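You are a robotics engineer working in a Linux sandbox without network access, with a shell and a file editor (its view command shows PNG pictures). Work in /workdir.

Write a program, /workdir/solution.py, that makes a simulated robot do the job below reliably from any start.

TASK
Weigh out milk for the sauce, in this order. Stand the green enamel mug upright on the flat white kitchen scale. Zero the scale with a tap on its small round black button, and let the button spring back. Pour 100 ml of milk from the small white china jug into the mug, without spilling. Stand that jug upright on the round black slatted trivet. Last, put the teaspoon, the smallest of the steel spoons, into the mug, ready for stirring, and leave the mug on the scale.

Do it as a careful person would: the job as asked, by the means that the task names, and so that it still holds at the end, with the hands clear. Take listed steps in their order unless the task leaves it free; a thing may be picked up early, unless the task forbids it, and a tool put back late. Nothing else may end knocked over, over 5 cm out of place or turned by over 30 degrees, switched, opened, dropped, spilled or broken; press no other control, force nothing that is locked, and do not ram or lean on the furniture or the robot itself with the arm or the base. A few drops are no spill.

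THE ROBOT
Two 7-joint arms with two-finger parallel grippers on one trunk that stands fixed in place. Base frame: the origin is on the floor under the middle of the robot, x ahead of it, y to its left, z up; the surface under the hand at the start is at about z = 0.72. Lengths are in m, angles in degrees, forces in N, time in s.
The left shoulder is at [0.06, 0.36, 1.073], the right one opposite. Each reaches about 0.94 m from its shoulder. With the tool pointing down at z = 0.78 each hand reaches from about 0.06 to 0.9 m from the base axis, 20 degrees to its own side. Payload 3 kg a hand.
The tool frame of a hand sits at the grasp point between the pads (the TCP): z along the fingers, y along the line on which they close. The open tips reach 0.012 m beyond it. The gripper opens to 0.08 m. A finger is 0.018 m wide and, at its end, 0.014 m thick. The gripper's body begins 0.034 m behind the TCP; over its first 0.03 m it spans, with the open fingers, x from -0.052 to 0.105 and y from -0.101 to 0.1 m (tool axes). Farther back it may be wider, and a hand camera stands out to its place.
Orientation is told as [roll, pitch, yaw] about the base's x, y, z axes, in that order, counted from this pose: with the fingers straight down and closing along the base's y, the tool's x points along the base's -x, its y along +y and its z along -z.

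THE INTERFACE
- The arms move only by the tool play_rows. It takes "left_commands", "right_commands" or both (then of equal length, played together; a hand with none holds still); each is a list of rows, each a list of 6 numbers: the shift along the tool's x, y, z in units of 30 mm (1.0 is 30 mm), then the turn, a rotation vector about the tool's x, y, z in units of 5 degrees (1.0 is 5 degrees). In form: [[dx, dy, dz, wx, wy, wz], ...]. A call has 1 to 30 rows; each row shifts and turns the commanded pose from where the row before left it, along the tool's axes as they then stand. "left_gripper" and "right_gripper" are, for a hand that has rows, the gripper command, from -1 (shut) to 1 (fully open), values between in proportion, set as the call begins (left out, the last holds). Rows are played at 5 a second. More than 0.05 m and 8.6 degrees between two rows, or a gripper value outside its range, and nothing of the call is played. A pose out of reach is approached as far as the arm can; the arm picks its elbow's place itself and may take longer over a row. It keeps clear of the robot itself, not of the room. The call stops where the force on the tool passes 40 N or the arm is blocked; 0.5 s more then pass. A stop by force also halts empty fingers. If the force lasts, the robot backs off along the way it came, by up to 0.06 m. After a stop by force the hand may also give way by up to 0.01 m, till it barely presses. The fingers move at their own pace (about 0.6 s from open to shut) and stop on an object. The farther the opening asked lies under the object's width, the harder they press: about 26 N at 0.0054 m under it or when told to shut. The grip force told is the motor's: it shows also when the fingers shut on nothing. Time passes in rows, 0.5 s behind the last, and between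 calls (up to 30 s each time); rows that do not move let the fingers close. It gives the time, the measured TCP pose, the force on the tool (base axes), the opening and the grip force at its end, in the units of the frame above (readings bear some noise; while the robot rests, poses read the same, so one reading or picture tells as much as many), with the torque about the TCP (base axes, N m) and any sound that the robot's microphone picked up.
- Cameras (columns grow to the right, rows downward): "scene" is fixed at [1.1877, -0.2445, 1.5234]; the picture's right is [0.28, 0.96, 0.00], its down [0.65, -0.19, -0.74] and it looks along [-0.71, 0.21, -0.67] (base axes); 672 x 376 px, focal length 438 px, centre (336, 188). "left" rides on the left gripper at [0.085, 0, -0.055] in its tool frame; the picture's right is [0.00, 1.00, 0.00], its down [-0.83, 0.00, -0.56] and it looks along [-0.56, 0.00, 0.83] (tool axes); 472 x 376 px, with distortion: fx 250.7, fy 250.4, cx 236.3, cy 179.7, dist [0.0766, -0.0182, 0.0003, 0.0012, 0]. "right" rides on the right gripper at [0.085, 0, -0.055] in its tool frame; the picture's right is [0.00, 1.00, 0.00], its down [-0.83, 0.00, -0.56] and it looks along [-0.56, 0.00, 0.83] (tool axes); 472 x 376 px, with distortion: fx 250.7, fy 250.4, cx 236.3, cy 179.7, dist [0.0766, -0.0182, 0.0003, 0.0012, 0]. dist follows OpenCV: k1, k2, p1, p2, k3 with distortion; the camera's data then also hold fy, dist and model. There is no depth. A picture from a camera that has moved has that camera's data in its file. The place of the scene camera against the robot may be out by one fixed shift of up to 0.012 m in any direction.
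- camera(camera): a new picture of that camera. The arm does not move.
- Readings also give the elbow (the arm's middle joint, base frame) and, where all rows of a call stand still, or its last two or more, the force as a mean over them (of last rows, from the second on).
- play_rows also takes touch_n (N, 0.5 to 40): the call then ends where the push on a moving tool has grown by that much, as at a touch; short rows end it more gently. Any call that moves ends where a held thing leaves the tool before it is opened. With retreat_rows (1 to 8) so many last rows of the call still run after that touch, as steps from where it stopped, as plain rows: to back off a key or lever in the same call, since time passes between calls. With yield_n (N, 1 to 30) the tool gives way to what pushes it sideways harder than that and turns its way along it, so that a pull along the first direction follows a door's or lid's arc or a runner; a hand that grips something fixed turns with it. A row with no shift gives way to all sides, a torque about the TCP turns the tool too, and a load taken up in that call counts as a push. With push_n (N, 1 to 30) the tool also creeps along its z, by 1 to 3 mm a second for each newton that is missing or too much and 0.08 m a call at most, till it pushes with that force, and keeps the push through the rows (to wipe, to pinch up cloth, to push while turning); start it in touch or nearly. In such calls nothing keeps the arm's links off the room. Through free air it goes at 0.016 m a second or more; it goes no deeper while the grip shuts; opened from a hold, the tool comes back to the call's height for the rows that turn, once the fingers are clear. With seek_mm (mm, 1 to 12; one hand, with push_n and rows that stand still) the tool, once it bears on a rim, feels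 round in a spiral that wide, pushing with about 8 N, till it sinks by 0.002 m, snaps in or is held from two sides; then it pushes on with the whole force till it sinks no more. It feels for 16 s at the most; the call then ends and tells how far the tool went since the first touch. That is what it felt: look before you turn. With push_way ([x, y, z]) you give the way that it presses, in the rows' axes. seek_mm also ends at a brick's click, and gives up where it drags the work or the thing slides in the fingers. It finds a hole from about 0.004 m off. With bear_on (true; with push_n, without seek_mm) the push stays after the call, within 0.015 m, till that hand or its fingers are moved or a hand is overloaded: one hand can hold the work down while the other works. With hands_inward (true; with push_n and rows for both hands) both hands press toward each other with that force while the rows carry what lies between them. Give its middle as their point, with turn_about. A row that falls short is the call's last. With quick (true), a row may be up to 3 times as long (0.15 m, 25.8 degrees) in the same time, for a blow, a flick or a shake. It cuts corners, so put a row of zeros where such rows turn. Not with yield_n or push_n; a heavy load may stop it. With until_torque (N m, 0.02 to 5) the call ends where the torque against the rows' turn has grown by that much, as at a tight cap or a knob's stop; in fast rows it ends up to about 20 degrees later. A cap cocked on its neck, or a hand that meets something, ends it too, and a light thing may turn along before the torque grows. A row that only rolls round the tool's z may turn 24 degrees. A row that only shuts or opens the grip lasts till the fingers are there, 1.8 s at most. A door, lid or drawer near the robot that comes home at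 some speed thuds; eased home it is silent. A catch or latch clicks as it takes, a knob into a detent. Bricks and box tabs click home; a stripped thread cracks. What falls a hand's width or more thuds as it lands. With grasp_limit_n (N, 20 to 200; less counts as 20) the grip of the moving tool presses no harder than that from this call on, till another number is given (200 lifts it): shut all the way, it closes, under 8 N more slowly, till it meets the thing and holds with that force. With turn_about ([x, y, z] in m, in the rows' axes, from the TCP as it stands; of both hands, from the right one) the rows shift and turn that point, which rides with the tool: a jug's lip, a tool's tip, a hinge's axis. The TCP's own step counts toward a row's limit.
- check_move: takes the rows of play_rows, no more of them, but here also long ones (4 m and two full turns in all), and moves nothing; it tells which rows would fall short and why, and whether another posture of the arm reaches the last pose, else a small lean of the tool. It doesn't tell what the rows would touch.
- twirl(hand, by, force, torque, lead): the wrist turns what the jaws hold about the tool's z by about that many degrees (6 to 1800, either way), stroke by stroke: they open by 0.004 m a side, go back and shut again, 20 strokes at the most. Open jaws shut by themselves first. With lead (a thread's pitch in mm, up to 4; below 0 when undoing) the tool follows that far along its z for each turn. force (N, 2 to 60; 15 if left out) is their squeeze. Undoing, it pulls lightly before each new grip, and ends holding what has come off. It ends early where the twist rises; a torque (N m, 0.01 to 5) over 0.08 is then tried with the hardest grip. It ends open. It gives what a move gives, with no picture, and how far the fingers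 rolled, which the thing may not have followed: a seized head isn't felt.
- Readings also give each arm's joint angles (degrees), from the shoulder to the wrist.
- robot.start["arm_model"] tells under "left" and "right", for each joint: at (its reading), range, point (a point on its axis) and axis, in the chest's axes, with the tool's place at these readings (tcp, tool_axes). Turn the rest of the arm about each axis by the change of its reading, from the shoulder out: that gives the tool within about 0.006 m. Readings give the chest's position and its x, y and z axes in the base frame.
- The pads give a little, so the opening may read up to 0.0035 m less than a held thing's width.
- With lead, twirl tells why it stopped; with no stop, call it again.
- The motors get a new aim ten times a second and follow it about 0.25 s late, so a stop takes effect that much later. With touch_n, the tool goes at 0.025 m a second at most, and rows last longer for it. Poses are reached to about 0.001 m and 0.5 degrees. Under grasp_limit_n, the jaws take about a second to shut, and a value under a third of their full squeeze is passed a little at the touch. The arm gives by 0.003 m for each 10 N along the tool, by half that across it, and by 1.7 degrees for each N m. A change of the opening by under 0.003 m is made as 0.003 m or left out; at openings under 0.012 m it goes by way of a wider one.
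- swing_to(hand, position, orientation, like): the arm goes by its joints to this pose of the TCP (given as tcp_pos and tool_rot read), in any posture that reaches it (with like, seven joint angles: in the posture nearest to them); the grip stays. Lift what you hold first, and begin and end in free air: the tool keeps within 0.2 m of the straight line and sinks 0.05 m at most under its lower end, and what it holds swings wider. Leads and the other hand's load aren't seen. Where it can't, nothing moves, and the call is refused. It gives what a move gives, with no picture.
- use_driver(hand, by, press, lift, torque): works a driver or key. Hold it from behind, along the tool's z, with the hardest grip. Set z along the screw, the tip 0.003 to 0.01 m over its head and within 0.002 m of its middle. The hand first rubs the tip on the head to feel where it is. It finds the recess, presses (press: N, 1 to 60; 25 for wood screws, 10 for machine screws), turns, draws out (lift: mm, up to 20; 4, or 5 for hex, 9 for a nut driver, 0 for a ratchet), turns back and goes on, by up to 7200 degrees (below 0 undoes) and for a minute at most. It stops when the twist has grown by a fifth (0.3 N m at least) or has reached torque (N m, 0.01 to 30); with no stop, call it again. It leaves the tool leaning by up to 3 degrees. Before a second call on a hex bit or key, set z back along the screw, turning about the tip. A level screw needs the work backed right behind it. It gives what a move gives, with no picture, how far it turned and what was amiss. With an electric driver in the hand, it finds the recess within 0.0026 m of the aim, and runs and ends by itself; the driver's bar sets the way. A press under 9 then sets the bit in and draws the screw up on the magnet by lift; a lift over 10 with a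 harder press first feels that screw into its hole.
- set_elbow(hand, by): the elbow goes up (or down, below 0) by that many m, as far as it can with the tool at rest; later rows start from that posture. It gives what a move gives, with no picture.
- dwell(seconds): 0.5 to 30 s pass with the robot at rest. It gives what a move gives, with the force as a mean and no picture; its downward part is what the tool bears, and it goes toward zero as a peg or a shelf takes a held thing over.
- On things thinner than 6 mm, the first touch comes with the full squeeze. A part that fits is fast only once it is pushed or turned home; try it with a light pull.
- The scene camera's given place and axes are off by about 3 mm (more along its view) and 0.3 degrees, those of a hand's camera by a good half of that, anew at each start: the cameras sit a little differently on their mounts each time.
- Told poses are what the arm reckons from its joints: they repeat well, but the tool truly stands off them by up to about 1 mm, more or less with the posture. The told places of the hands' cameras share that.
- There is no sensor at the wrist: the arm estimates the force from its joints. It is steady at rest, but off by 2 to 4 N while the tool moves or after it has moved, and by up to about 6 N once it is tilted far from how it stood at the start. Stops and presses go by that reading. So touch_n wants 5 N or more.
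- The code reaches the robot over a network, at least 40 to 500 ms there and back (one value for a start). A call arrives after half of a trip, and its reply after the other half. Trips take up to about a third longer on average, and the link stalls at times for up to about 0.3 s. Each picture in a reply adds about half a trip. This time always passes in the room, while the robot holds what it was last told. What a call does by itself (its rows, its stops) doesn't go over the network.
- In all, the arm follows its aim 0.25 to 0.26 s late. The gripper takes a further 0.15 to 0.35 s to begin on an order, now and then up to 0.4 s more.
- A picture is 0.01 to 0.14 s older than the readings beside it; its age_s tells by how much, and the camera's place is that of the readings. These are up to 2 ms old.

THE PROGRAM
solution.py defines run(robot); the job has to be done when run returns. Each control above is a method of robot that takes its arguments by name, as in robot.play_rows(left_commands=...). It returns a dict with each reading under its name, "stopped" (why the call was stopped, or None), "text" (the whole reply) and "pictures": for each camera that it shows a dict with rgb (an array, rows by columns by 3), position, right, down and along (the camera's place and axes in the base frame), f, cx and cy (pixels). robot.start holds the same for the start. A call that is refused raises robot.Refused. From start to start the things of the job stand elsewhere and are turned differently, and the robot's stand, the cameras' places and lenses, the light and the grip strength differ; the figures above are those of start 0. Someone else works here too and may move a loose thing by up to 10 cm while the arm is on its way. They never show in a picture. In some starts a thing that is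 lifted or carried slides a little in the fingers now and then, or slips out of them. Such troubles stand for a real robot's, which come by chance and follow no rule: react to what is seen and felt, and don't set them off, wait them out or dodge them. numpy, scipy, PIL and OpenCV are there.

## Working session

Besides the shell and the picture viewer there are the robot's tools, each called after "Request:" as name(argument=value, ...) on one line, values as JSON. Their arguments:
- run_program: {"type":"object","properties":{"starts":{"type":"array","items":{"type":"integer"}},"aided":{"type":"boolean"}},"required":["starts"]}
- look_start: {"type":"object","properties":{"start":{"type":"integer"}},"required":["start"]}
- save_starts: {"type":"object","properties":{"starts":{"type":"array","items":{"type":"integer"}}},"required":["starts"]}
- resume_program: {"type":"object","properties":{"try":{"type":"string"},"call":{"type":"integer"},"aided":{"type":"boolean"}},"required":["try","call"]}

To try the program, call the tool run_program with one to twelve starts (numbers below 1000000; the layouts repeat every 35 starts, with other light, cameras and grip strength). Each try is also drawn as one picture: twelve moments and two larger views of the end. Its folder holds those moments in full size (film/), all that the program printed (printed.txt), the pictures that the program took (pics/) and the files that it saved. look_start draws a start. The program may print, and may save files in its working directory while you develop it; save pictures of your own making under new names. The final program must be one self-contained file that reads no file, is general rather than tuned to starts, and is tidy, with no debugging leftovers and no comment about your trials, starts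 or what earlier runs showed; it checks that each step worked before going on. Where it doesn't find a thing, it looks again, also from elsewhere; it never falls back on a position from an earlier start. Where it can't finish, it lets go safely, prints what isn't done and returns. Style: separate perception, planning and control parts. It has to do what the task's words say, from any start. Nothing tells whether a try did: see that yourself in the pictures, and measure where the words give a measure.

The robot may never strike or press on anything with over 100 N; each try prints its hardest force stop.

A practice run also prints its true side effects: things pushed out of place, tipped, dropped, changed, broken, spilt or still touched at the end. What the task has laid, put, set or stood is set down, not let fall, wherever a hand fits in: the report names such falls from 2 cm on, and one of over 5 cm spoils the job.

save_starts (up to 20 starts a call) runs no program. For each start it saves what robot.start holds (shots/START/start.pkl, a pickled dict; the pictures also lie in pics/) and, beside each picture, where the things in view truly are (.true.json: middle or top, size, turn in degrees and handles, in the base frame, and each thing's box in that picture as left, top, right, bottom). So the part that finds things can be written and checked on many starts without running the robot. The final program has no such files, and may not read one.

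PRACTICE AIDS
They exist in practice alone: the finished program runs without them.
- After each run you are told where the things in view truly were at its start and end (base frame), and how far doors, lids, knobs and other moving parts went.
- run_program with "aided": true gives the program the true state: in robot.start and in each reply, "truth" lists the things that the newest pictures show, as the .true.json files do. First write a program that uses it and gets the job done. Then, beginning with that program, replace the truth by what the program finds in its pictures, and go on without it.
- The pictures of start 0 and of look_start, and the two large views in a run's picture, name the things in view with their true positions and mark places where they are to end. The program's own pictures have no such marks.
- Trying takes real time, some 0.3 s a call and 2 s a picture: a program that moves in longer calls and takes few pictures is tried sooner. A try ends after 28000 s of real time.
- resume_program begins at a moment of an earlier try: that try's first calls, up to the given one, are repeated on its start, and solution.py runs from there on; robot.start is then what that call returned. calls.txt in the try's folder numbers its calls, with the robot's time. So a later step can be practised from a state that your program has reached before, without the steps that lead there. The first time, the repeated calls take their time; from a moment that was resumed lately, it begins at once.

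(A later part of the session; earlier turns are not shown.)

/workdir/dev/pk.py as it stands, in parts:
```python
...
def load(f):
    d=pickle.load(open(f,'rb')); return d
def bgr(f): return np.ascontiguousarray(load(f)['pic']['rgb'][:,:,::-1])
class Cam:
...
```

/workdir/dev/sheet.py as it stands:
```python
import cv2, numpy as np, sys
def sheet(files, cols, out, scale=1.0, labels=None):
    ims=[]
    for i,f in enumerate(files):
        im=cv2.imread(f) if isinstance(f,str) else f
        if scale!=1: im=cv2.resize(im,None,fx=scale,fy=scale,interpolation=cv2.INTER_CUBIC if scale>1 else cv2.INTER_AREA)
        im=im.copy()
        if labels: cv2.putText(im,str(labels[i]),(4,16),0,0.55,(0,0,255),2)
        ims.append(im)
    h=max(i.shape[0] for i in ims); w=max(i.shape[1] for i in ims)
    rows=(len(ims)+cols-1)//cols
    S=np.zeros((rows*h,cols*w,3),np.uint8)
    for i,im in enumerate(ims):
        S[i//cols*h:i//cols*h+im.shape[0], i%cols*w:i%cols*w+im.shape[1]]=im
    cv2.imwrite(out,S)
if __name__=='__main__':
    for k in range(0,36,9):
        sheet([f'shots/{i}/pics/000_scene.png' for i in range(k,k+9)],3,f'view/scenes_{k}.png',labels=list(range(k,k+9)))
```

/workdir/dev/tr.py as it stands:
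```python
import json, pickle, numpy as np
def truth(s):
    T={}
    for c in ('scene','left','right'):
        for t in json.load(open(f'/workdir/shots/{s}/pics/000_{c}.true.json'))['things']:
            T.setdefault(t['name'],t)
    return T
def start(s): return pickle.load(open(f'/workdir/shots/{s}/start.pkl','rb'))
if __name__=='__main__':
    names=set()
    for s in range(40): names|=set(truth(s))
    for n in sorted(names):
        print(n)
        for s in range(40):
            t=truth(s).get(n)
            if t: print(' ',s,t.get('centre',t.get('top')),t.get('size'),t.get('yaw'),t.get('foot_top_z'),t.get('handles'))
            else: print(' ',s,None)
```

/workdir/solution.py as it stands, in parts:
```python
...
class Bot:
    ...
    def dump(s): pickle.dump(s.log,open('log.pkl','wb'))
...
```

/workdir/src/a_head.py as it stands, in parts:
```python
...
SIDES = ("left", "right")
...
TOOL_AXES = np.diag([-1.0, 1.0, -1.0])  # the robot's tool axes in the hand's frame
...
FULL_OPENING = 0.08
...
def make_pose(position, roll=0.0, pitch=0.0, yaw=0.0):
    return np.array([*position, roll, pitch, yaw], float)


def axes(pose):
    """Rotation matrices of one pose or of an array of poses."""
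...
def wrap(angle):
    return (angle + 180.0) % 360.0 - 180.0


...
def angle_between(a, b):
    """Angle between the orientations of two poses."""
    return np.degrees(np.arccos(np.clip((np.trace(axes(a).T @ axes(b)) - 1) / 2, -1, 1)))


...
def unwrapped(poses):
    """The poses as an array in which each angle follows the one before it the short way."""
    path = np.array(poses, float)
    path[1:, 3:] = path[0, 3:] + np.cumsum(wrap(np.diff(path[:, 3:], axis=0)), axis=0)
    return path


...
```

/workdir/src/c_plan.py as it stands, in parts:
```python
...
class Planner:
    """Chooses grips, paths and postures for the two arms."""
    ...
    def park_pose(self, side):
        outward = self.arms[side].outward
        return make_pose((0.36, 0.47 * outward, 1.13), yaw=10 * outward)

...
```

View /workdir/view/a.png

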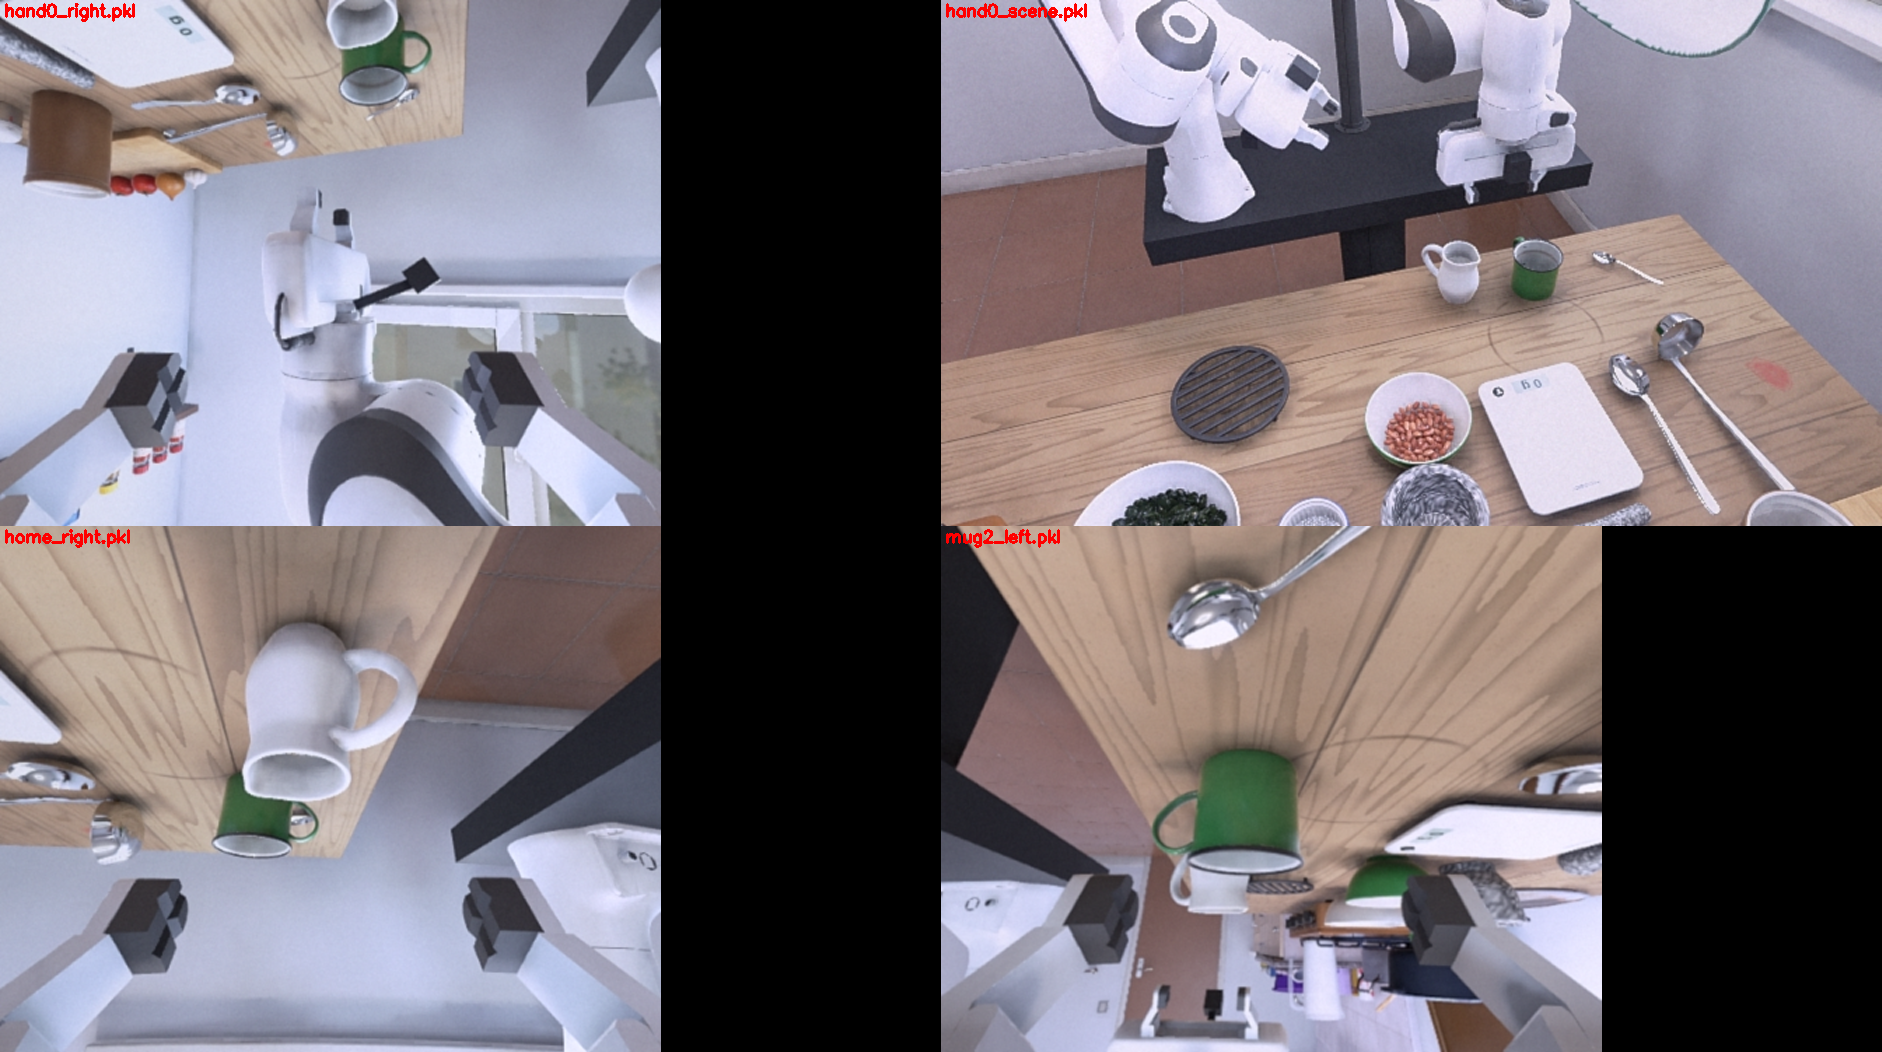

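View /workdir/view/scenes_0.png

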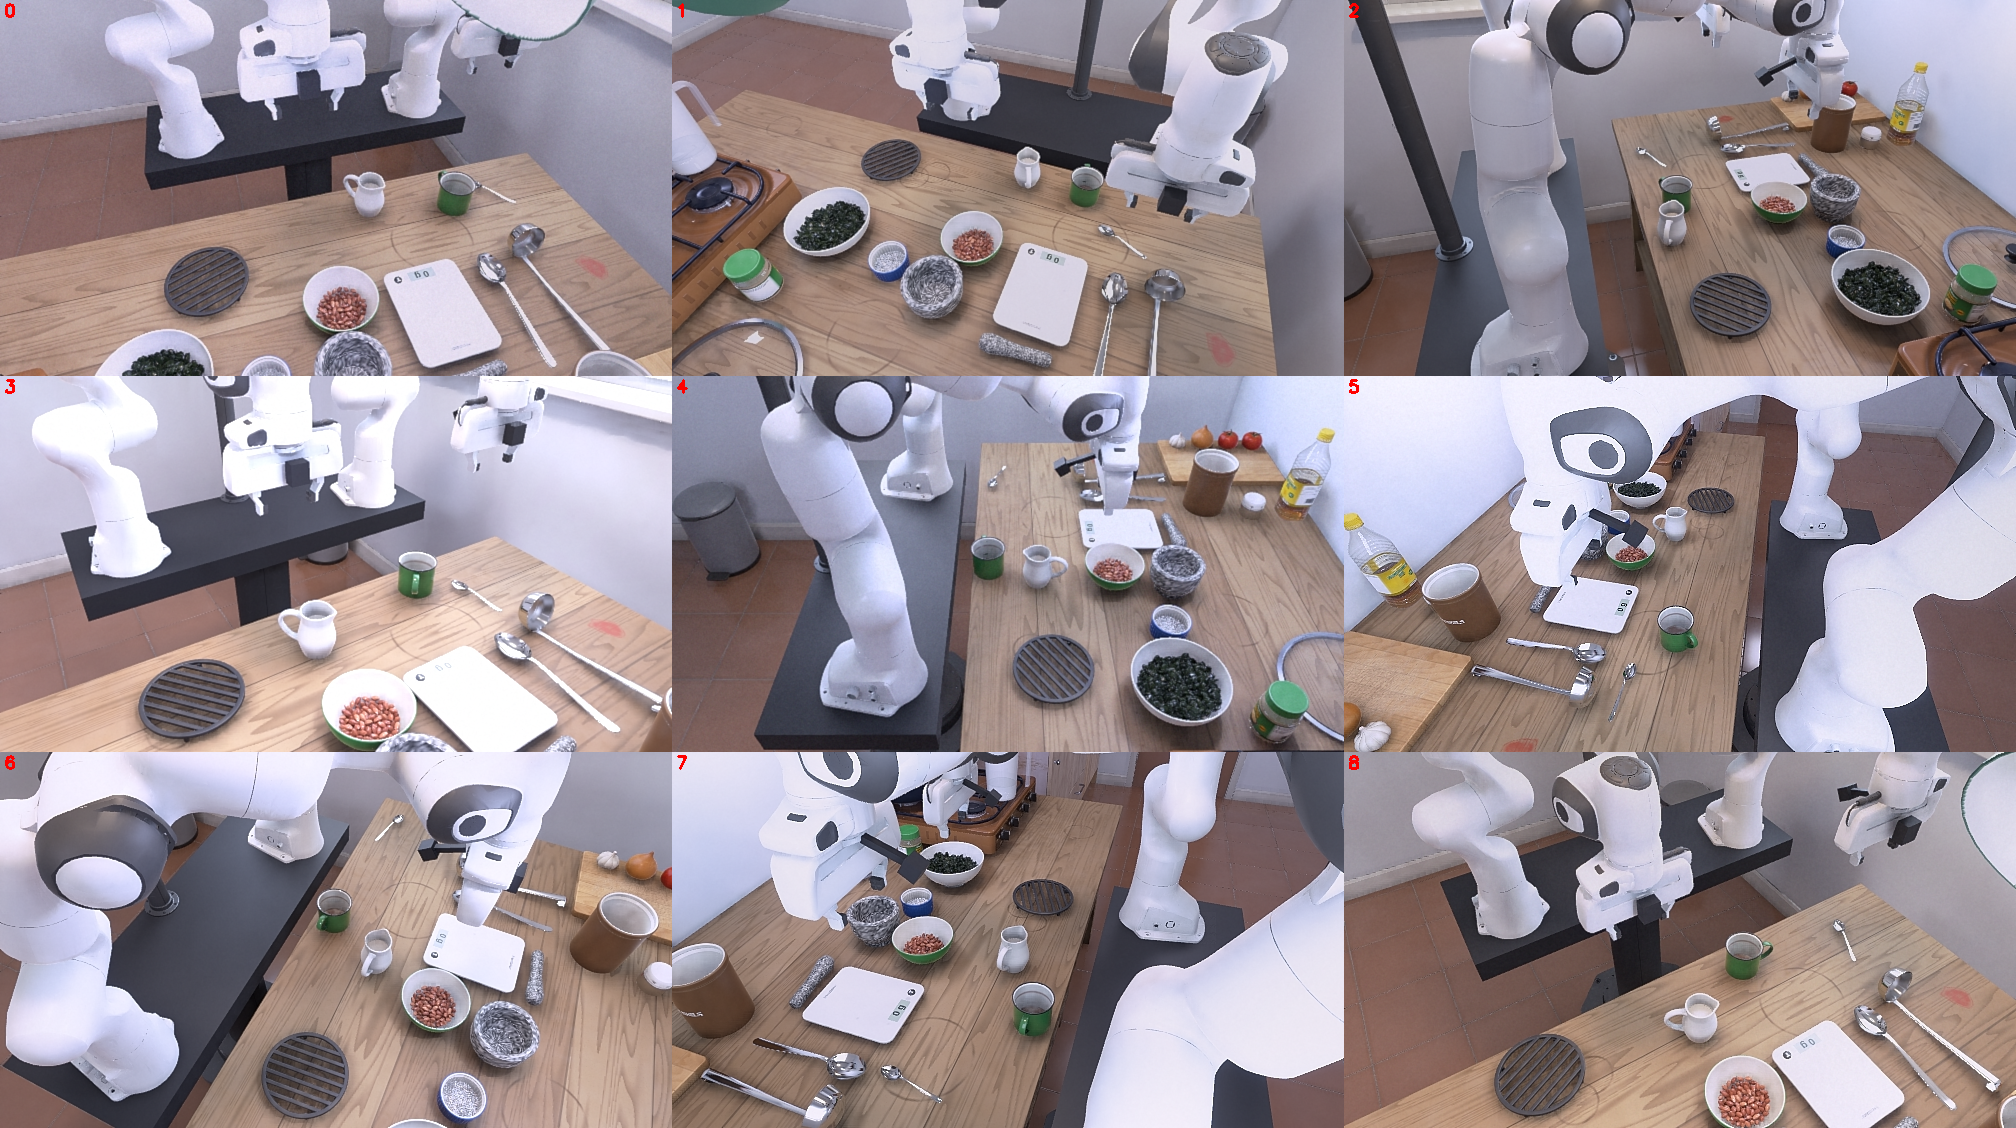

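```bash
cd /workdir && python - <<'EOF'
import sys; sys.path.insert(0,'dev')
from pk import *
from tr import *
def ray(c,u,v):
    x=cv2.undistortPoints(np.array([[[u+.5,v+.5]]],float),np.array([[c.f[0],0,c.c[0]],[0,c.f[1],c.c[1]],[0,0,1]]),c.d)[0,0]
    return np.r_[x,1]@c.R
def hit(c,u,v,z): d=ray(c,u,v); return c.o+d*(z-c.o[2])/d[2]
c=Cam(load('runs/003_start0/hand0_scene.pkl')['pic']); print('wall floor',hit(c,463,168,0),hit(c,440,140,0),'table corner',hit(c,527,153,.72))
c2=Cam(load('runs/003_start0/home_right.pkl')['pic']); print('wall floor',hit(c2,357,126,0),hit(c2,420,131,0),'table corner',hit(c2,244,237,.72))
c3=Cam(load('runs/003_start0/hand0_right.pkl')['pic'])
for y in (0.7,0.8,0.9):
    d=ray(c3,400,208); print('sill',c3.o+d*(y-c3.o[1])/d[1]); d=ray(c,640,40); print('  scene',c.o+d*(y-c.o[1])/d[1])
# lamp rim
for s,pts in ((0,[(452,3),(480,27),(540,41),(580,22),(595,3)]),(8,[(672,3),(640,15),(622,45),(635,95),(670,135)]),(1,[(3,13),(50,13),(95,3)])):
    cc=Cam(start(s)['pictures']['scene']); pan=np.array(truth(s)['kitchen scale pan']['top'])
    print(s,cc.o.round(2),pan)
    for z in (1.2,1.3,1.35,1.4,1.45):
        P=np.array([hit(cc,u,v,z) for u,v in pts])[:,:2]-pan[:2]
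        A=np.c_[2*P,np.ones(len(P))]; k=np.linalg.lstsq(A,(P**2).sum(1),rcond=None)[0]; print('   ',z,k[:2].round(3),np.sqrt(k[2]+k[:2]@k[:2]).round(3))
EOF
```

```text
wall floor [-0.37832441  0.93508093  0.        ] [-0.64721094  0.93070456  0.        ] table corner [0.35248356 0.5949304  0.72      ]
wall floor [-2.79056238e-01  8.73444514e-01 -1.11022302e-16] [-0.6217423   0.87564355  0.        ] table corner [0.36020078 0.58011499 0.72      ]
sill [0.16902268 0.7        1.06141946]
  scene [0.44988274 0.7        1.09689872]
sill [0.14666751 0.8        1.06223377]
  scene [0.37176551 0.8        1.05174242]
sill [0.12431234 0.9        1.06304807]
  scene [0.29364828 0.9        1.00658611]
0 [ 1.19 -0.24  1.52] [0.793 0.095 0.738]
    1.2 [-0.353  0.27 ] 0.143
    1.3 [-0.122  0.081] 0.099
    1.35 [-0.006 -0.013] 0.077
    1.4 [ 0.109 -0.107] 0.054
    1.45 [ 0.225 -0.201] 0.032
8 [ 1.07 -0.47  1.65] [0.843 0.045 0.738]
    1.2 [0.122 0.47 ] 0.332
    1.3 [0.146 0.25 ] 0.258
    1.35 [0.158 0.14 ] 0.221
    1.4 [0.17 0.03] 0.184
    1.45 [ 0.182 -0.08 ] 0.147
1 [1.03 0.15 1.53] [0.643 0.095 0.738]
    1.2 [-0.264 -0.857] 0.153
    1.3 [-0.068 -0.581] 0.106
    1.35 [ 0.03  -0.442] 0.083
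    1.4 [ 0.128 -0.304] 0.06
    1.45 [ 0.226 -0.166] 0.037
```

```bash
cd /workdir && cat > src/d1_rig.py <<'EOF'


# ======================================================================================
# Control
# ======================================================================================

class Rig:
    """The robot's controls in terms of hand poses."""

    ROW_TIME = 0.2
    MAX_ROWS = 30

    def __init__(self, robot):
        self.robot = robot
        self.readings = dict(robot.start)
        self.aims = {side: self.pose(side) for side in SIDES}

    def pose(self, side):
        return np.r_[self.readings[f"{side}_tcp_pos"], self.readings[f"{side}_tool_rot"]]

    def joints(self, side):
        return np.radians(self.readings[f"{side}_joint angles"])

    def width(self, side):
        return self.readings[f"{side}_gripper_width"]

    def time(self):
        return self.readings["t"]

    def _call(self, control, **arguments):
        reply = getattr(self.robot, control)(**arguments)
        self.readings.update(reply)
        return reply

    def picture(self, side):
        return self._call("camera", camera=side)["pictures"][side]

    def wait(self, seconds):
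        self._call("dwell", seconds=seconds)

    def swing(self, side, pose, joints):
        """Go by the joints to a pose in the given posture; tell whether the hand got there."""
        try:
            self._call("swing_to", hand=side, position=pose[:3].tolist(), orientation=wrap(pose[3:]).tolist(),
                       like=np.degrees(joints).tolist())
        except self.robot.Refused:
            return False
        self.aims[side] = self.pose(side)
        return np.linalg.norm(self.aims[side][:3] - pose[:3]) < 0.01

    def set_opening(self, side, opening):
        self._call("play_rows", **{f"{side}_commands": [[0.0] * 6] * 4, f"{side}_gripper": self._order(opening)})
        return self.width(side)

    def move(self, side, *poses, speed=0.2, spin=40.0, opening=None, **guards):
        """Go through the poses, easing into and out of each leg; tell whether it ran to its end."""
        if opening is not None:
            guards[f"{side}_gripper"] = self._order(opening)
        path = unwrapped([self.aims[side], *poses])
        calls = [[]]
        for start, end in zip(path, path[1:]):
            for leg in self._legs(start, end, speed, spin):
                if len(calls[-1]) + len(leg) > self.MAX_ROWS:
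                    calls.append([])
                calls[-1] += leg
        return all(self._play(side, steps, guards) for steps in calls)

    def _legs(self, start, end, speed, spin):
        change = end - start
        rows = max(np.linalg.norm(change[:3]) / speed, np.abs(change[3:]).sum() / spin) / self.ROW_TIME
        parts = max(1, int(np.ceil(rows / (self.MAX_ROWS - 3))))
        count = int(np.ceil(rows / parts)) + (2 if rows > 1.5 else 1)
        pace = np.minimum(np.minimum(np.arange(count), np.arange(count)[::-1]) + 1, 3)
        shares = np.cumsum(pace) / pace.sum()
        return [[start + change * (part + share) / parts for share in shares] for part in range(parts)]

    def _play(self, side, steps, guards):
        rows = []
        for before, after in zip([self.aims[side]] + steps, steps):
            tool = axes(before) @ TOOL_AXES
            turn = Rotation.from_matrix(tool.T @ axes(after) @ TOOL_AXES).as_rotvec(degrees=True)
            rows.append(np.r_[(after[:3] - before[:3]) @ tool / 0.03, turn / 5].tolist())
        stopped = self._call("play_rows", **{f"{side}_commands": rows}, **guards)["stopped"]
        reached = self.pose(side)
        miss, skew = np.linalg.norm(reached[:3] - steps[-1][:3]), angle_between(reached, steps[-1])
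        self.aims[side] = reached if stopped or miss > 0.0035 or skew > 1.5 else steps[-1]
        return not stopped and miss < 0.008 and skew < 4

    @staticmethod
    def _order(opening):
        return float(np.clip(2 * opening / FULL_OPENING - 1, -1, 1))
EOF
python - <<'EOF'
s=open('/workdir/src/c_plan.py').read()
s=s.replace("return make_pose((0.36, 0.47 * outward, 1.13), yaw=10 * outward)","return make_pose((0.36, 0.45 * outward, 1.13), roll=-20 * outward, pitch=14)")
open('/workdir/src/c_plan.py','w').write(s)
EOF
cat > dev/s1.py <<'EOF'

import pickle
def run(robot):
    rig=Rig(robot); P=Planner(robot.start)
    def snap(side,tag):
        r=rig._call('camera',camera=side)
        pickle.dump({'pic':r['pictures'][side],'truth':r.get('truth'),'state':{a:b for a,b in rig.readings.items() if a not in('pictures','arm_model','truth')}},open(f'{tag}_{side}.pkl','wb'))
    for side in SIDES:
        p=P.parks[side]; print(side,rig.swing(side,p.path[0],p.joints[0]),rig.time(),np.degrees(p.joints[0]).round(),np.degrees(rig.joints(side)).round())
    for side in SIDES: snap(side,'park')
    for side in SIDES:
        o=P.arms[side].outward
        print(rig.move(side,make_pose((0.45,0.14*o,1.06),roll=6*o,pitch=22)),rig.time(),rig.pose(side)-rig.aims[side]); snap(side,'inner')
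        if abs(robot.start['left_tcp_pos'][0]-0.431)<1e-4:
            rig.move(side,make_pose((0.40,0.3*o,1.05),pitch=-60,yaw=-25*o)); snap(side,'lamp')
        print(rig.move(side,P.parks[side].path[0]),rig.time(),rig.pose(side)-rig.aims[side])
EOF
cat src/a_head.py src/b2_relief.py src/c_plan.py src/d1_rig.py dev/s1.py > solution.py; python -c "import solution"
```

```text
(no output)
```

Request:
run_program(starts=[0,2,3,5,6,14,17,20,22,27], aided=true)

```text
start 0: the program ran to its end; ended at 27 s after 14 calls; force stops 0; side effects: none; picture: runs/007_start0/film.png
truly, at the start (base frame, m): enamel mug middle [0.486, 0.269, 0.76], turned -173.0 degrees; kitchen scale pan top [0.793, 0.095, 0.738], turned -90.0 degrees; kitchen scale tare button middle [0.689, 0.04, 0.739], slid to -0.0 (shut 0.0, open 0.002); milk jug middle [0.439, 0.046, 0.77], turned -140.0 degrees; trivet top [0.566, -0.355, 0.738], turned 111.0 degrees; teaspoon middle [0.486, 0.389, 0.727], turned -141.0 degrees; groundnut bowl middle [0.725, -0.1, 0.754], turned 180.0 degrees; ladle middle [0.81, 0.35, 0.764], turned 180.0 degrees
truly, at the end (base frame, m): enamel mug middle [0.486, 0.269, 0.76], turned -173.0 degrees; kitchen scale pan top [0.793, 0.095, 0.738], turned -90.0 degrees; kitchen scale tare button middle [0.689, 0.04, 0.739], slid to -0.0 (shut 0.0, open 0.002); milk jug middle [0.439, 0.046, 0.77], turned -140.0 degrees; trivet top [0.566, -0.355, 0.738], turned 111.0 degrees; teaspoon middle [0.486, 0.389, 0.727], turned -141.0 degrees
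truly, parts that move: kitchen scale tare button slides from 0 (shut) to 2 (open) mm: -0 at the start, -0 to -0 on the way, -0 at the end
left True 1.5 [ -7. -32. -15. 139.   7.  92. -17.] [ -7. -32. -15. 139.   7.  92. -17.]
right True 4.1 [ -7. -32. -15. 139.   7.  92. -17.] [ -7. -32. -15. 138.   7.  92. -17.]
True 7.4 [-5.000000e-04 -1.000000e-04 -1.000000e-04  1.000000e-01  2.000000e-01
  5.689893e-15]
True 15.1 [ 1.00000000e-04  4.00000000e-04  2.00000000e-04  1.00000000e-01
  1.00000000e-01 -7.10542736e-15]
True 18.7 [-0.0017 -0.0009  0.0014  0.5    -0.1     0.1   ]
True 27.2 [ 6.0000000e-04  6.0000000e-04 -1.0000000e-04  1.0658141e-14
  1.0000000e-01  3.0000000e-01]

start 2: the program ran to its end; ended at 16 s after 10 calls; force stops 0; side effects: none; picture: runs/007_start2/film.png
truly, at the start (base frame, m): enamel mug middle [0.412, 0.072, 0.76], turned 117.0 degrees; kitchen scale pan top [0.743, 0.145, 0.738], turned -90.0 degrees; kitchen scale tare button middle [0.639, 0.09, 0.739], slid to -0.0 (shut 0.0, open 0.002); milk jug middle [0.367, -0.09, 0.77], turned -114.0 degrees; trivet top [0.447, -0.326, 0.738], turned 138.0 degrees; teaspoon middle [0.399, 0.33, 0.727], turned 122.0 degrees; groundnut bowl middle [0.675, -0.05, 0.754], turned 180.0 degrees; salt dish middle [0.785, -0.22, 0.743], turned 180.0 degrees; mortar middle [0.825, -0.075, 0.765], turned 180.0 degrees; ladle middle [0.76, 0.4, 0.764], turned 180.0 degrees; serving spoon middle [0.76, 0.3, 0.731], turned 180.0 degrees; kitchen scale middle [0.725, 0.145, 0.729], turned -90.0 degrees
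truly, at the end (base frame, m): enamel mug middle [0.412, 0.072, 0.76], turned 117.0 degrees; kitchen scale pan top [0.743, 0.145, 0.738], turned -90.0 degrees; kitchen scale tare button middle [0.639, 0.09, 0.739], slid to -0.0 (shut 0.0, open 0.002); milk jug middle [0.367, -0.09, 0.77], turned -114.0 degrees; trivet top [0.447, -0.326, 0.738], turned 138.0 degrees; teaspoon middle [0.399, 0.33, 0.727], turned 122.0 degrees; trivet middle [0.447, -0.326, 0.729], turned 138.0 degrees
truly, parts that move: kitchen scale tare button slides from 0 (shut) to 2 (open) mm: -0 at the start, -0 to -0 on the way, -0 at the end
left True 1.6 [ -7. -32. -15. 139.   7.  92. -17.] [ -7. -32. -15. 139.   7.  92. -17.]
right True 3.7 [ -7. -32. -15. 139.   7.  92. -17.] [ -7. -32. -15. 139.   7.  92. -17.]
True 6.8 [-7.e-04 -1.e-03  2.e-04 -2.e-01  1.e-01 -3.e-01]
True 9.8 [-8.e-04  3.e-04 -3.e-04 -4.e-01 -1.e-01 -3.e-01]
True 12.8 [-0.0003  0.0007  0.0011  0.3    -0.1     0.2   ]
True 15.7 [ 1.e-04 -6.e-04 -1.e-04  4.e-01 -2.e-01 -1.e-01]

start 3: the program ran to its end; ended at 18 s after 10 calls; force stops 0; side effects: none; picture: runs/007_start3/film.png
truly, at the start (base frame, m): enamel mug middle [0.507, 0.169, 0.76], turned -43.0 degrees; kitchen scale pan top [0.843, 0.045, 0.738], turned -90.0 degrees; kitchen scale tare button middle [0.739, -0.01, 0.739], slid to -0.0 (shut 0.0, open 0.002); milk jug middle [0.548, -0.136, 0.77], turned -133.0 degrees; trivet top [0.561, -0.372, 0.738], turned -139.0 degrees; teaspoon middle [0.595, 0.276, 0.727], turned -172.0 degrees; ladle middle [0.86, 0.3, 0.764], turned 180.0 degrees; trivet middle [0.561, -0.372, 0.729], turned -139.0 degrees; groundnut bowl middle [0.775, -0.15, 0.754], turned 180.0 degrees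; serving spoon middle [0.86, 0.2, 0.731], turned 180.0 degrees
truly, at the end (base frame, m): enamel mug middle [0.507, 0.169, 0.76], turned -43.0 degrees; kitchen scale pan top [0.843, 0.045, 0.738], turned -90.0 degrees; kitchen scale tare button middle [0.739, -0.01, 0.739], slid to -0.0 (shut 0.0, open 0.002); milk jug middle [0.548, -0.136, 0.77], turned -133.0 degrees; trivet top [0.561, -0.372, 0.738], turned -139.0 degrees; teaspoon middle [0.595, 0.276, 0.727], turned -172.0 degrees; trivet middle [0.561, -0.372, 0.729], turned -139.0 degrees
truly, parts that move: kitchen scale tare button slides from 0 (shut) to 2 (open) mm: -0 at the start, -0 to -0 on the way, -0 at the end
left True 2.5 [ -7. -32. -15. 139.   7.  92. -17.] [ -7. -32. -15. 138.   7.  92. -17.]
right True 4.4 [ -7. -32. -15. 139.   7.  92. -17.] [ -7. -32. -15. 139.   7.  92. -17.]
True 8.6 [-6.e-04  2.e-04 -8.e-04 -1.e-01 -1.e-01  3.e-01]
True 11.7 [-0.0011  0.0009  0.0001 -0.1     0.1     0.1   ]
True 14.5 [ 0.0003  0.0004 -0.001  -0.1     0.2     0.2   ]
True 17.7 [ 0.0003  0.     -0.0003 -0.1    -0.1    -0.1   ]

start 5: the program ran to its end; ended at 17 s after 10 calls; force stops 0; side effects: none; picture: runs/007_start5/film.png
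truly, at the start (base frame, m): enamel mug middle [0.365, 0.213, 0.76], turned 144.0 degrees; kitchen scale pan top [0.643, 0.145, 0.738], turned -90.0 degrees; kitchen scale tare button middle [0.539, 0.09, 0.739], slid to -0.0 (shut 0.0, open 0.002); milk jug middle [0.492, -0.208, 0.77], turned 19.0 degrees; trivet top [0.391, -0.453, 0.738], turned 115.0 degrees; teaspoon middle [0.462, 0.369, 0.727], turned -93.0 degrees; ladle middle [0.66, 0.4, 0.764], turned 180.0 degrees; groundnut bowl middle [0.575, -0.05, 0.754], turned 180.0 degrees; mortar middle [0.725, -0.075, 0.765], turned 180.0 degrees; serving spoon middle [0.66, 0.3, 0.731], turned 180.0 degrees; salt dish middle [0.685, -0.22, 0.743], turned 180.0 degrees; kitchen scale middle [0.625, 0.145, 0.729], turned -90.0 degrees
truly, at the end (base frame, m): enamel mug middle [0.365, 0.213, 0.76], turned 144.0 degrees; kitchen scale pan top [0.643, 0.145, 0.738], turned -90.0 degrees; kitchen scale tare button middle [0.539, 0.09, 0.739], slid to -0.0 (shut 0.0, open 0.002); milk jug middle [0.492, -0.208, 0.77], turned 19.0 degrees; trivet top [0.391, -0.453, 0.738], turned 115.0 degrees; teaspoon middle [0.462, 0.369, 0.727], turned -93.0 degrees; trivet middle [0.391, -0.453, 0.729], turned 115.0 degrees; ladle middle [0.66, 0.4, 0.764], turned 180.0 degrees
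truly, parts that move: kitchen scale tare button slides from 0 (shut) to 2 (open) mm: -0 at the start, -0 to -0 on the way, -0 at the end
left True 1.5 [ -7. -32. -15. 139.   7.  92. -17.] [ -7. -32. -15. 138.   7.  92. -17.]
right True 3.6 [ -7. -32. -15. 139.   7.  92. -17.] [ -7. -32. -15. 139.   7.  92. -17.]
True 7.3 [-0.0019 -0.0006 -0.0011  0.1     0.     -0.2   ]
True 10.6 [-6.0000000e-04  6.0000000e-04 -1.0000000e-03  1.0658141e-14
  0.0000000e+00 -5.6898930e-15]
True 13.5 [-2.1000000e-03  1.2000000e-03 -1.1000000e-03 -4.0000000e-01
  4.0000000e-01 -1.1379786e-14]
True 17.0 [-2.00000000e-04 -3.00000000e-04  0.00000000e+00 -7.10542736e-15
  3.00000000e-01  3.00000000e-01]

start 6: the program ran to its end; ended at 15 s after 10 calls; force stops 0; side effects: none; picture: runs/007_start6/film.png
truly, at the start (base frame, m): enamel mug middle [0.266, 0.133, 0.76], turned -99.0 degrees; kitchen scale pan top [0.643, 0.195, 0.738], turned -90.0 degrees; kitchen scale tare button middle [0.539, 0.14, 0.739], slid to -0.0 (shut 0.0, open 0.002); milk jug middle [0.413, 0.049, 0.77], turned -94.0 degrees; trivet top [0.38, -0.248, 0.738], turned -176.0 degrees; teaspoon middle [0.274, 0.546, 0.727], turned 74.0 degrees; groundnut bowl middle [0.575, 0.0, 0.754], turned 180.0 degrees; mortar middle [0.725, -0.025, 0.765], turned 180.0 degrees; ladle middle [0.66, 0.45, 0.764], turned 180.0 degrees; kitchen scale middle [0.625, 0.195, 0.729], turned -90.0 degrees; serving spoon middle [0.66, 0.35, 0.731], turned 180.0 degrees; salt dish middle [0.685, -0.17, 0.743], turned 180.0 degrees; pestle middle [0.775, 0.18, 0.739], turned -85.0 degrees
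truly, at the end (base frame, m): enamel mug middle [0.266, 0.133, 0.76], turned -99.0 degrees; kitchen scale pan top [0.643, 0.195, 0.738], turned -90.0 degrees; kitchen scale tare button middle [0.539, 0.14, 0.739], slid to -0.0 (shut 0.0, open 0.002); milk jug middle [0.413, 0.049, 0.77], turned -94.0 degrees; trivet top [0.38, -0.248, 0.738], turned -176.0 degrees; teaspoon middle [0.274, 0.546, 0.727], turned 74.0 degrees; ladle middle [0.66, 0.45, 0.764], turned 180.0 degrees; trivet middle [0.38, -0.248, 0.729], turned -176.0 degrees
truly, parts that move: kitchen scale tare button slides from 0 (shut) to 2 (open) mm: -0 at the start, -0 to -0 on the way, -0 at the end; front left ring knob turns from 0 (shut) to 160 (open) degrees: 0 at the start, 0 to 0 on the way, 0 at the end
left True 1.4 [ -7. -32. -15. 139.   7.  92. -17.] [ -7. -32. -15. 139.   7.  92. -17.]
right True 3.6 [ -7. -32. -15. 139.   7.  92. -17.] [ -7. -32. -15. 139.   7.  92. -17.]
True 6.7 [ 0.00000000e+00 -6.00000000e-04 -1.10000000e-03  2.00000000e-01
  7.10542736e-15  0.00000000e+00]
True 9.6 [-0.0002  0.0007 -0.0005  0.1    -0.1    -0.1   ]
True 12.3 [-0.0014  0.0006 -0.0022 -0.2     0.3     0.3   ]
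True 15.2 [-1.e-04  5.e-04  0.e+00 -3.e-01  2.e-01  2.e-01]

start 14: the program ran to its end; ended at 15 s after 10 calls; force stops 0; side effects: none; picture: runs/007_start14/film.png
truly, at the start (base frame, m): enamel mug middle [0.293, 0.13, 0.76], turned 148.0 degrees; kitchen scale pan top [0.643, 0.195, 0.738], turned -90.0 degrees; kitchen scale tare button middle [0.539, 0.14, 0.739], slid to -0.0 (shut 0.0, open 0.002); milk jug middle [0.376, -0.157, 0.77], turned -107.0 degrees; trivet top [0.4, -0.387, 0.738], turned 39.0 degrees; teaspoon middle [0.389, 0.412, 0.727], turned -137.0 degrees; ladle middle [0.66, 0.45, 0.764], turned 180.0 degrees; serving spoon middle [0.66, 0.35, 0.731], turned 180.0 degrees; kitchen scale middle [0.625, 0.195, 0.729], turned -90.0 degrees; salt dish middle [0.685, -0.17, 0.743], turned 180.0 degrees; groundnut bowl middle [0.575, 0.0, 0.754], turned 180.0 degrees; bowl of boiled managu middle [0.655, -0.35, 0.76], turned 180.0 degrees; mortar middle [0.725, -0.025, 0.765], turned 180.0 degrees; pestle middle [0.775, 0.18, 0.739], turned -85.0 degrees
truly, at the end (base frame, m): enamel mug middle [0.293, 0.13, 0.76], turned 148.0 degrees; kitchen scale pan top [0.643, 0.195, 0.738], turned -90.0 degrees; kitchen scale tare button middle [0.539, 0.14, 0.739], slid to -0.0 (shut 0.0, open 0.002); milk jug middle [0.376, -0.157, 0.77], turned -107.0 degrees; trivet top [0.4, -0.387, 0.738], turned 39.0 degrees; teaspoon middle [0.389, 0.412, 0.727], turned -137.0 degrees; trivet middle [0.4, -0.387, 0.729], turned 39.0 degrees; ladle middle [0.66, 0.45, 0.764], turned 180.0 degrees; front left ring knob middle [0.567, -0.605, 0.767], turned to 0.0 degrees (shut 0.0, open 160.0)
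truly, parts that move: kitchen scale tare button slides from 0 (shut) to 2 (open) mm: -0 at the start, -0 to -0 on the way, -0 at the end; front left ring knob turns from 0 (shut) to 160 (open) degrees: 0 at the start, 0 to 0 on the way, 0 at the end
left True 1.6 [ -7. -32. -15. 139.   7.  92. -17.] [ -8. -32. -14. 138.   7.  92. -17.]
right True 3.4 [ -7. -32. -15. 139.   7.  92. -17.] [ -7. -32. -15. 138.   7.  92. -17.]
True 6.3 [-0.0007 -0.0005 -0.0008  0.3     0.1     0.2   ]
True 9.2 [-1.e-04 -6.e-04 -9.e-04  1.e-01  1.e-01 -1.e-01]
True 12.0 [ 0.0012  0.0003  0.0005 -0.1    -0.1    -0.2   ]
True 14.8 [-2.e-04 -4.e-04  0.e+00  0.e+00 -2.e-01 -3.e-01]

start 17: the program ran to its end; ended at 18 s after 10 calls; force stops 0; side effects: none; picture: runs/007_start17/film.png
truly, at the start (base frame, m): enamel mug middle [0.378, 0.078, 0.76], turned -83.0 degrees; kitchen scale pan top [0.643, 0.095, 0.738], turned -90.0 degrees; kitchen scale tare button middle [0.539, 0.04, 0.739], slid to -0.0 (shut 0.0, open 0.002); milk jug middle [0.347, -0.165, 0.77], turned 80.0 degrees; trivet top [0.408, -0.505, 0.738], turned -70.0 degrees; teaspoon middle [0.375, 0.417, 0.727], turned -7.0 degrees; mortar middle [0.725, -0.125, 0.765], turned 180.0 degrees; groundnut bowl middle [0.575, -0.1, 0.754], turned 180.0 degrees; salt dish middle [0.685, -0.27, 0.743], turned 180.0 degrees; ladle middle [0.66, 0.35, 0.764], turned 180.0 degrees; serving spoon middle [0.66, 0.25, 0.731], turned 180.0 degrees; kitchen scale middle [0.625, 0.095, 0.729], turned -90.0 degrees; bowl of boiled managu middle [0.655, -0.45, 0.76], turned 180.0 degrees; pestle middle [0.775, 0.08, 0.739], turned -85.0 degrees
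truly, at the end (base frame, m): enamel mug middle [0.378, 0.078, 0.76], turned -83.0 degrees; kitchen scale pan top [0.643, 0.095, 0.738], turned -90.0 degrees; kitchen scale tare button middle [0.539, 0.04, 0.739], slid to -0.0 (shut 0.0, open 0.002); milk jug middle [0.347, -0.165, 0.77], turned 80.0 degrees; trivet top [0.408, -0.505, 0.738], turned -70.0 degrees; teaspoon middle [0.375, 0.417, 0.727], turned -7.0 degrees; trivet middle [0.408, -0.505, 0.729], turned -70.0 degrees
truly, parts that move: kitchen scale tare button slides from 0 (shut) to 2 (open) mm: -0 at the start, -0 to -0 on the way, -0 at the end
left True 1.8 [ -7. -32. -15. 139.   7.  92. -17.] [ -7. -32. -15. 139.   7.  92. -17.]
right True 4.0 [ -7. -32. -15. 139.   7.  92. -17.] [ -7. -32. -15. 139.   7.  92. -17.]
True 7.9 [-1.e-04 -5.e-04 -8.e-04  1.e-01 -1.e-01 -1.e-01]
True 11.3 [-1.e-04  4.e-04 -2.e-04  2.e-01 -1.e-01  2.e-01]
True 14.5 [ 5.000000e-04 -1.000000e-04 -2.000000e-04 -1.000000e-01  1.000000e-01
 -5.689893e-15]
True 17.9 [ 1.e-04 -2.e-04 -1.e-04  3.e-01 -1.e-01  2.e-01]

start 20: the program ran to its end; ended at 18 s after 10 calls; force stops 0; side effects: none; picture: runs/007_start20/film.png
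truly, at the start (base frame, m): enamel mug middle [0.415, 0.244, 0.76], turned 168.0 degrees; kitchen scale pan top [0.793, 0.095, 0.738], turned -90.0 degrees; kitchen scale tare button middle [0.689, 0.04, 0.739], slid to -0.0 (shut 0.0, open 0.002); milk jug middle [0.707, -0.256, 0.77], turned -89.0 degrees; trivet top [0.454, -0.417, 0.738], turned -3.0 degrees; teaspoon middle [0.487, 0.358, 0.727], turned 155.0 degrees; groundnut bowl middle [0.725, -0.1, 0.754], turned 180.0 degrees; ladle middle [0.81, 0.35, 0.764], turned 180.0 degrees; mortar middle [0.875, -0.125, 0.765], turned 180.0 degrees; serving spoon middle [0.81, 0.25, 0.731], turned 180.0 degrees; salt dish middle [0.835, -0.27, 0.743], turned 180.0 degrees
truly, at the end (base frame, m): enamel mug middle [0.415, 0.244, 0.76], turned 168.0 degrees; kitchen scale pan top [0.793, 0.095, 0.738], turned -90.0 degrees; kitchen scale tare button middle [0.689, 0.04, 0.739], slid to -0.0 (shut 0.0, open 0.002); milk jug middle [0.707, -0.256, 0.77], turned -89.0 degrees; trivet top [0.454, -0.417, 0.738], turned -3.0 degrees; teaspoon middle [0.487, 0.358, 0.727], turned 155.0 degrees; trivet middle [0.454, -0.417, 0.729], turned -3.0 degrees
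truly, parts that move: kitchen scale tare button slides from 0 (shut) to 2 (open) mm: -0 at the start, -0 to -0 on the way, -0 at the end
left True 1.8 [ -7. -32. -15. 139.   7.  92. -17.] [ -7. -32. -15. 139.   7.  92. -17.]
right True 4.4 [ -7. -32. -15. 139.   7.  92. -17.] [ -7. -32. -15. 138.   7.  92. -17.]
True 7.7 [-0.0003 -0.0009  0.0006 -0.1     0.1    -0.1   ]
True 10.9 [ 0.e+00 -7.e-04 -1.e-04 -1.e-01  1.e-01 -1.e-01]
True 14.5 [-0.0018 -0.001   0.0004  0.3     0.1     0.1   ]
True 17.8 [-0.0016 -0.0017 -0.0006  0.3    -0.1     0.3   ]

start 22: the program ran to its end; ended at 17 s after 10 calls; force stops 0; side effects: none; picture: runs/007_start22/film.png
truly, at the start (base frame, m): enamel mug middle [0.304, 0.151, 0.76], turned 22.0 degrees; kitchen scale pan top [0.643, 0.095, 0.738], turned -90.0 degrees; kitchen scale tare button middle [0.539, 0.04, 0.739], slid to -0.0 (shut 0.0, open 0.002); milk jug middle [0.323, -0.026, 0.77], turned 129.0 degrees; trivet top [0.366, -0.469, 0.738], turned 174.0 degrees; teaspoon middle [0.385, 0.398, 0.727], turned 130.0 degrees; ladle middle [0.66, 0.35, 0.764], turned 180.0 degrees; serving spoon middle [0.66, 0.25, 0.731], turned 180.0 degrees; groundnut bowl middle [0.575, -0.1, 0.754], turned 180.0 degrees; kitchen scale middle [0.625, 0.095, 0.729], turned -90.0 degrees
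truly, at the end (base frame, m): enamel mug middle [0.304, 0.151, 0.76], turned 22.0 degrees; kitchen scale pan top [0.643, 0.095, 0.738], turned -90.0 degrees; kitchen scale tare button middle [0.539, 0.04, 0.739], slid to -0.0 (shut 0.0, open 0.002); milk jug middle [0.323, -0.026, 0.77], turned 129.0 degrees; trivet top [0.366, -0.469, 0.738], turned 174.0 degrees; teaspoon middle [0.385, 0.398, 0.727], turned 130.0 degrees; trivet middle [0.366, -0.469, 0.729], turned 174.0 degrees
truly, parts that move: kitchen scale tare button slides from 0 (shut) to 2 (open) mm: -0 at the start, -0 to -0 on the way, -0 at the end
left True 1.7 [ -7. -32. -15. 139.   7.  92. -17.] [ -7. -32. -15. 139.   7.  92. -17.]
right True 4.0 [ -7. -32. -15. 139.   7.  92. -17.] [ -7. -32. -15. 139.   7.  92. -17.]
True 7.4 [-0.0008 -0.0005  0.0009  0.     -0.1    -0.1   ]
True 10.5 [-3.0000000e-04 -2.0000000e-04  7.0000000e-04  0.0000000e+00
 -2.0000000e-01 -1.1379786e-14]
True 13.4 [ 0.0007 -0.0004 -0.0005 -0.2     0.2    -0.3   ]
True 16.6 [-0.0003 -0.0007 -0.0005 -0.1    -0.1    -0.1   ]

start 27: the program ran to its end; ended at 17 s after 10 calls; force stops 0; side effects: none; picture: runs/007_start27/film.png
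truly, at the start (base frame, m): enamel mug middle [0.489, 0.116, 0.76], turned -142.0 degrees; kitchen scale pan top [0.843, 0.145, 0.738], turned -90.0 degrees; kitchen scale tare button middle [0.739, 0.09, 0.739], slid to -0.0 (shut 0.0, open 0.002); milk jug middle [0.459, -0.219, 0.77], turned 58.0 degrees; trivet top [0.583, -0.476, 0.738], turned -18.0 degrees; teaspoon middle [0.528, 0.484, 0.727], turned 142.0 degrees; groundnut bowl middle [0.775, -0.05, 0.754], turned 180.0 degrees; ladle middle [0.86, 0.4, 0.764], turned 180.0 degrees; serving spoon middle [0.86, 0.3, 0.731], turned 180.0 degrees
truly, at the end (base frame, m): enamel mug middle [0.489, 0.116, 0.76], turned -142.0 degrees; kitchen scale pan top [0.843, 0.145, 0.738], turned -90.0 degrees; kitchen scale tare button middle [0.739, 0.09, 0.739], slid to -0.0 (shut 0.0, open 0.002); milk jug middle [0.459, -0.219, 0.77], turned 58.0 degrees; trivet top [0.583, -0.476, 0.738], turned -18.0 degrees; teaspoon middle [0.528, 0.484, 0.727], turned 142.0 degrees
truly, parts that move: kitchen scale tare button slides from 0 (shut) to 2 (open) mm: -0 at the start, -0 to -0 on the way, -0 at the end
left True 1.6 [ -7. -32. -15. 139.   7.  92. -17.] [ -7. -32. -15. 139.   7.  92. -17.]
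right True 4.0 [ -7. -32. -15. 139.   7.  92. -17.] [ -7. -32. -15. 138.   7.  92. -17.]
True 7.0 [-1.7e-03 -1.2e-03 -2.0e-04 -1.0e-01  3.0e-01 -1.0e-01]
True 9.8 [-0.0009 -0.0004 -0.0003 -0.1     0.2    -0.2   ]
True 13.4 [-0.0009 -0.001   0.0006  0.4     0.1     0.2   ]
True 17.0 [-6.e-04 -2.e-04  2.e-04  1.e-01  2.e-01 -1.e-01]
```

```bash
ls /workdir/runs
```

```text
003_start0
004_start9
005_start9
006_start13
007_start0
007_start14
007_start17
007_start2
007_start20
007_start22
007_start27
007_start3
007_start5
007_start6
```

```bash
cd /workdir && python -c "
import sys; sys.path.insert(0,'dev')
from sheet import sheet
from pk import *
fs=[f'runs/007_start{s}/{t}_{c}.pkl' for s in (3,6,20) for t in ('park','inner') for c in ('left','right')]+['runs/007_start0/lamp_left.pkl','runs/007_start0/lamp_right.pkl']
sheet([bgr(f) for f in fs],4,'view/a.png',1,labels=[f[14:-4] for f in fs])
"; ls runs/007_start3 runs/007_start3/pics
```

```text
runs/007_start3:
calls.txt
film
film.png
inner_left.pkl
inner_right.pkl
park_left.pkl
park_right.pkl
pics
printed.txt
solution.py

runs/007_start3/pics:
000_left.json
000_left.png
000_right.json
000_right.png
000_scene.json
000_scene.png
003_left.json
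003_left.png
004_right.json
004_right.png
007_left.json
007_left.png
011_right.json
011_right.png
```

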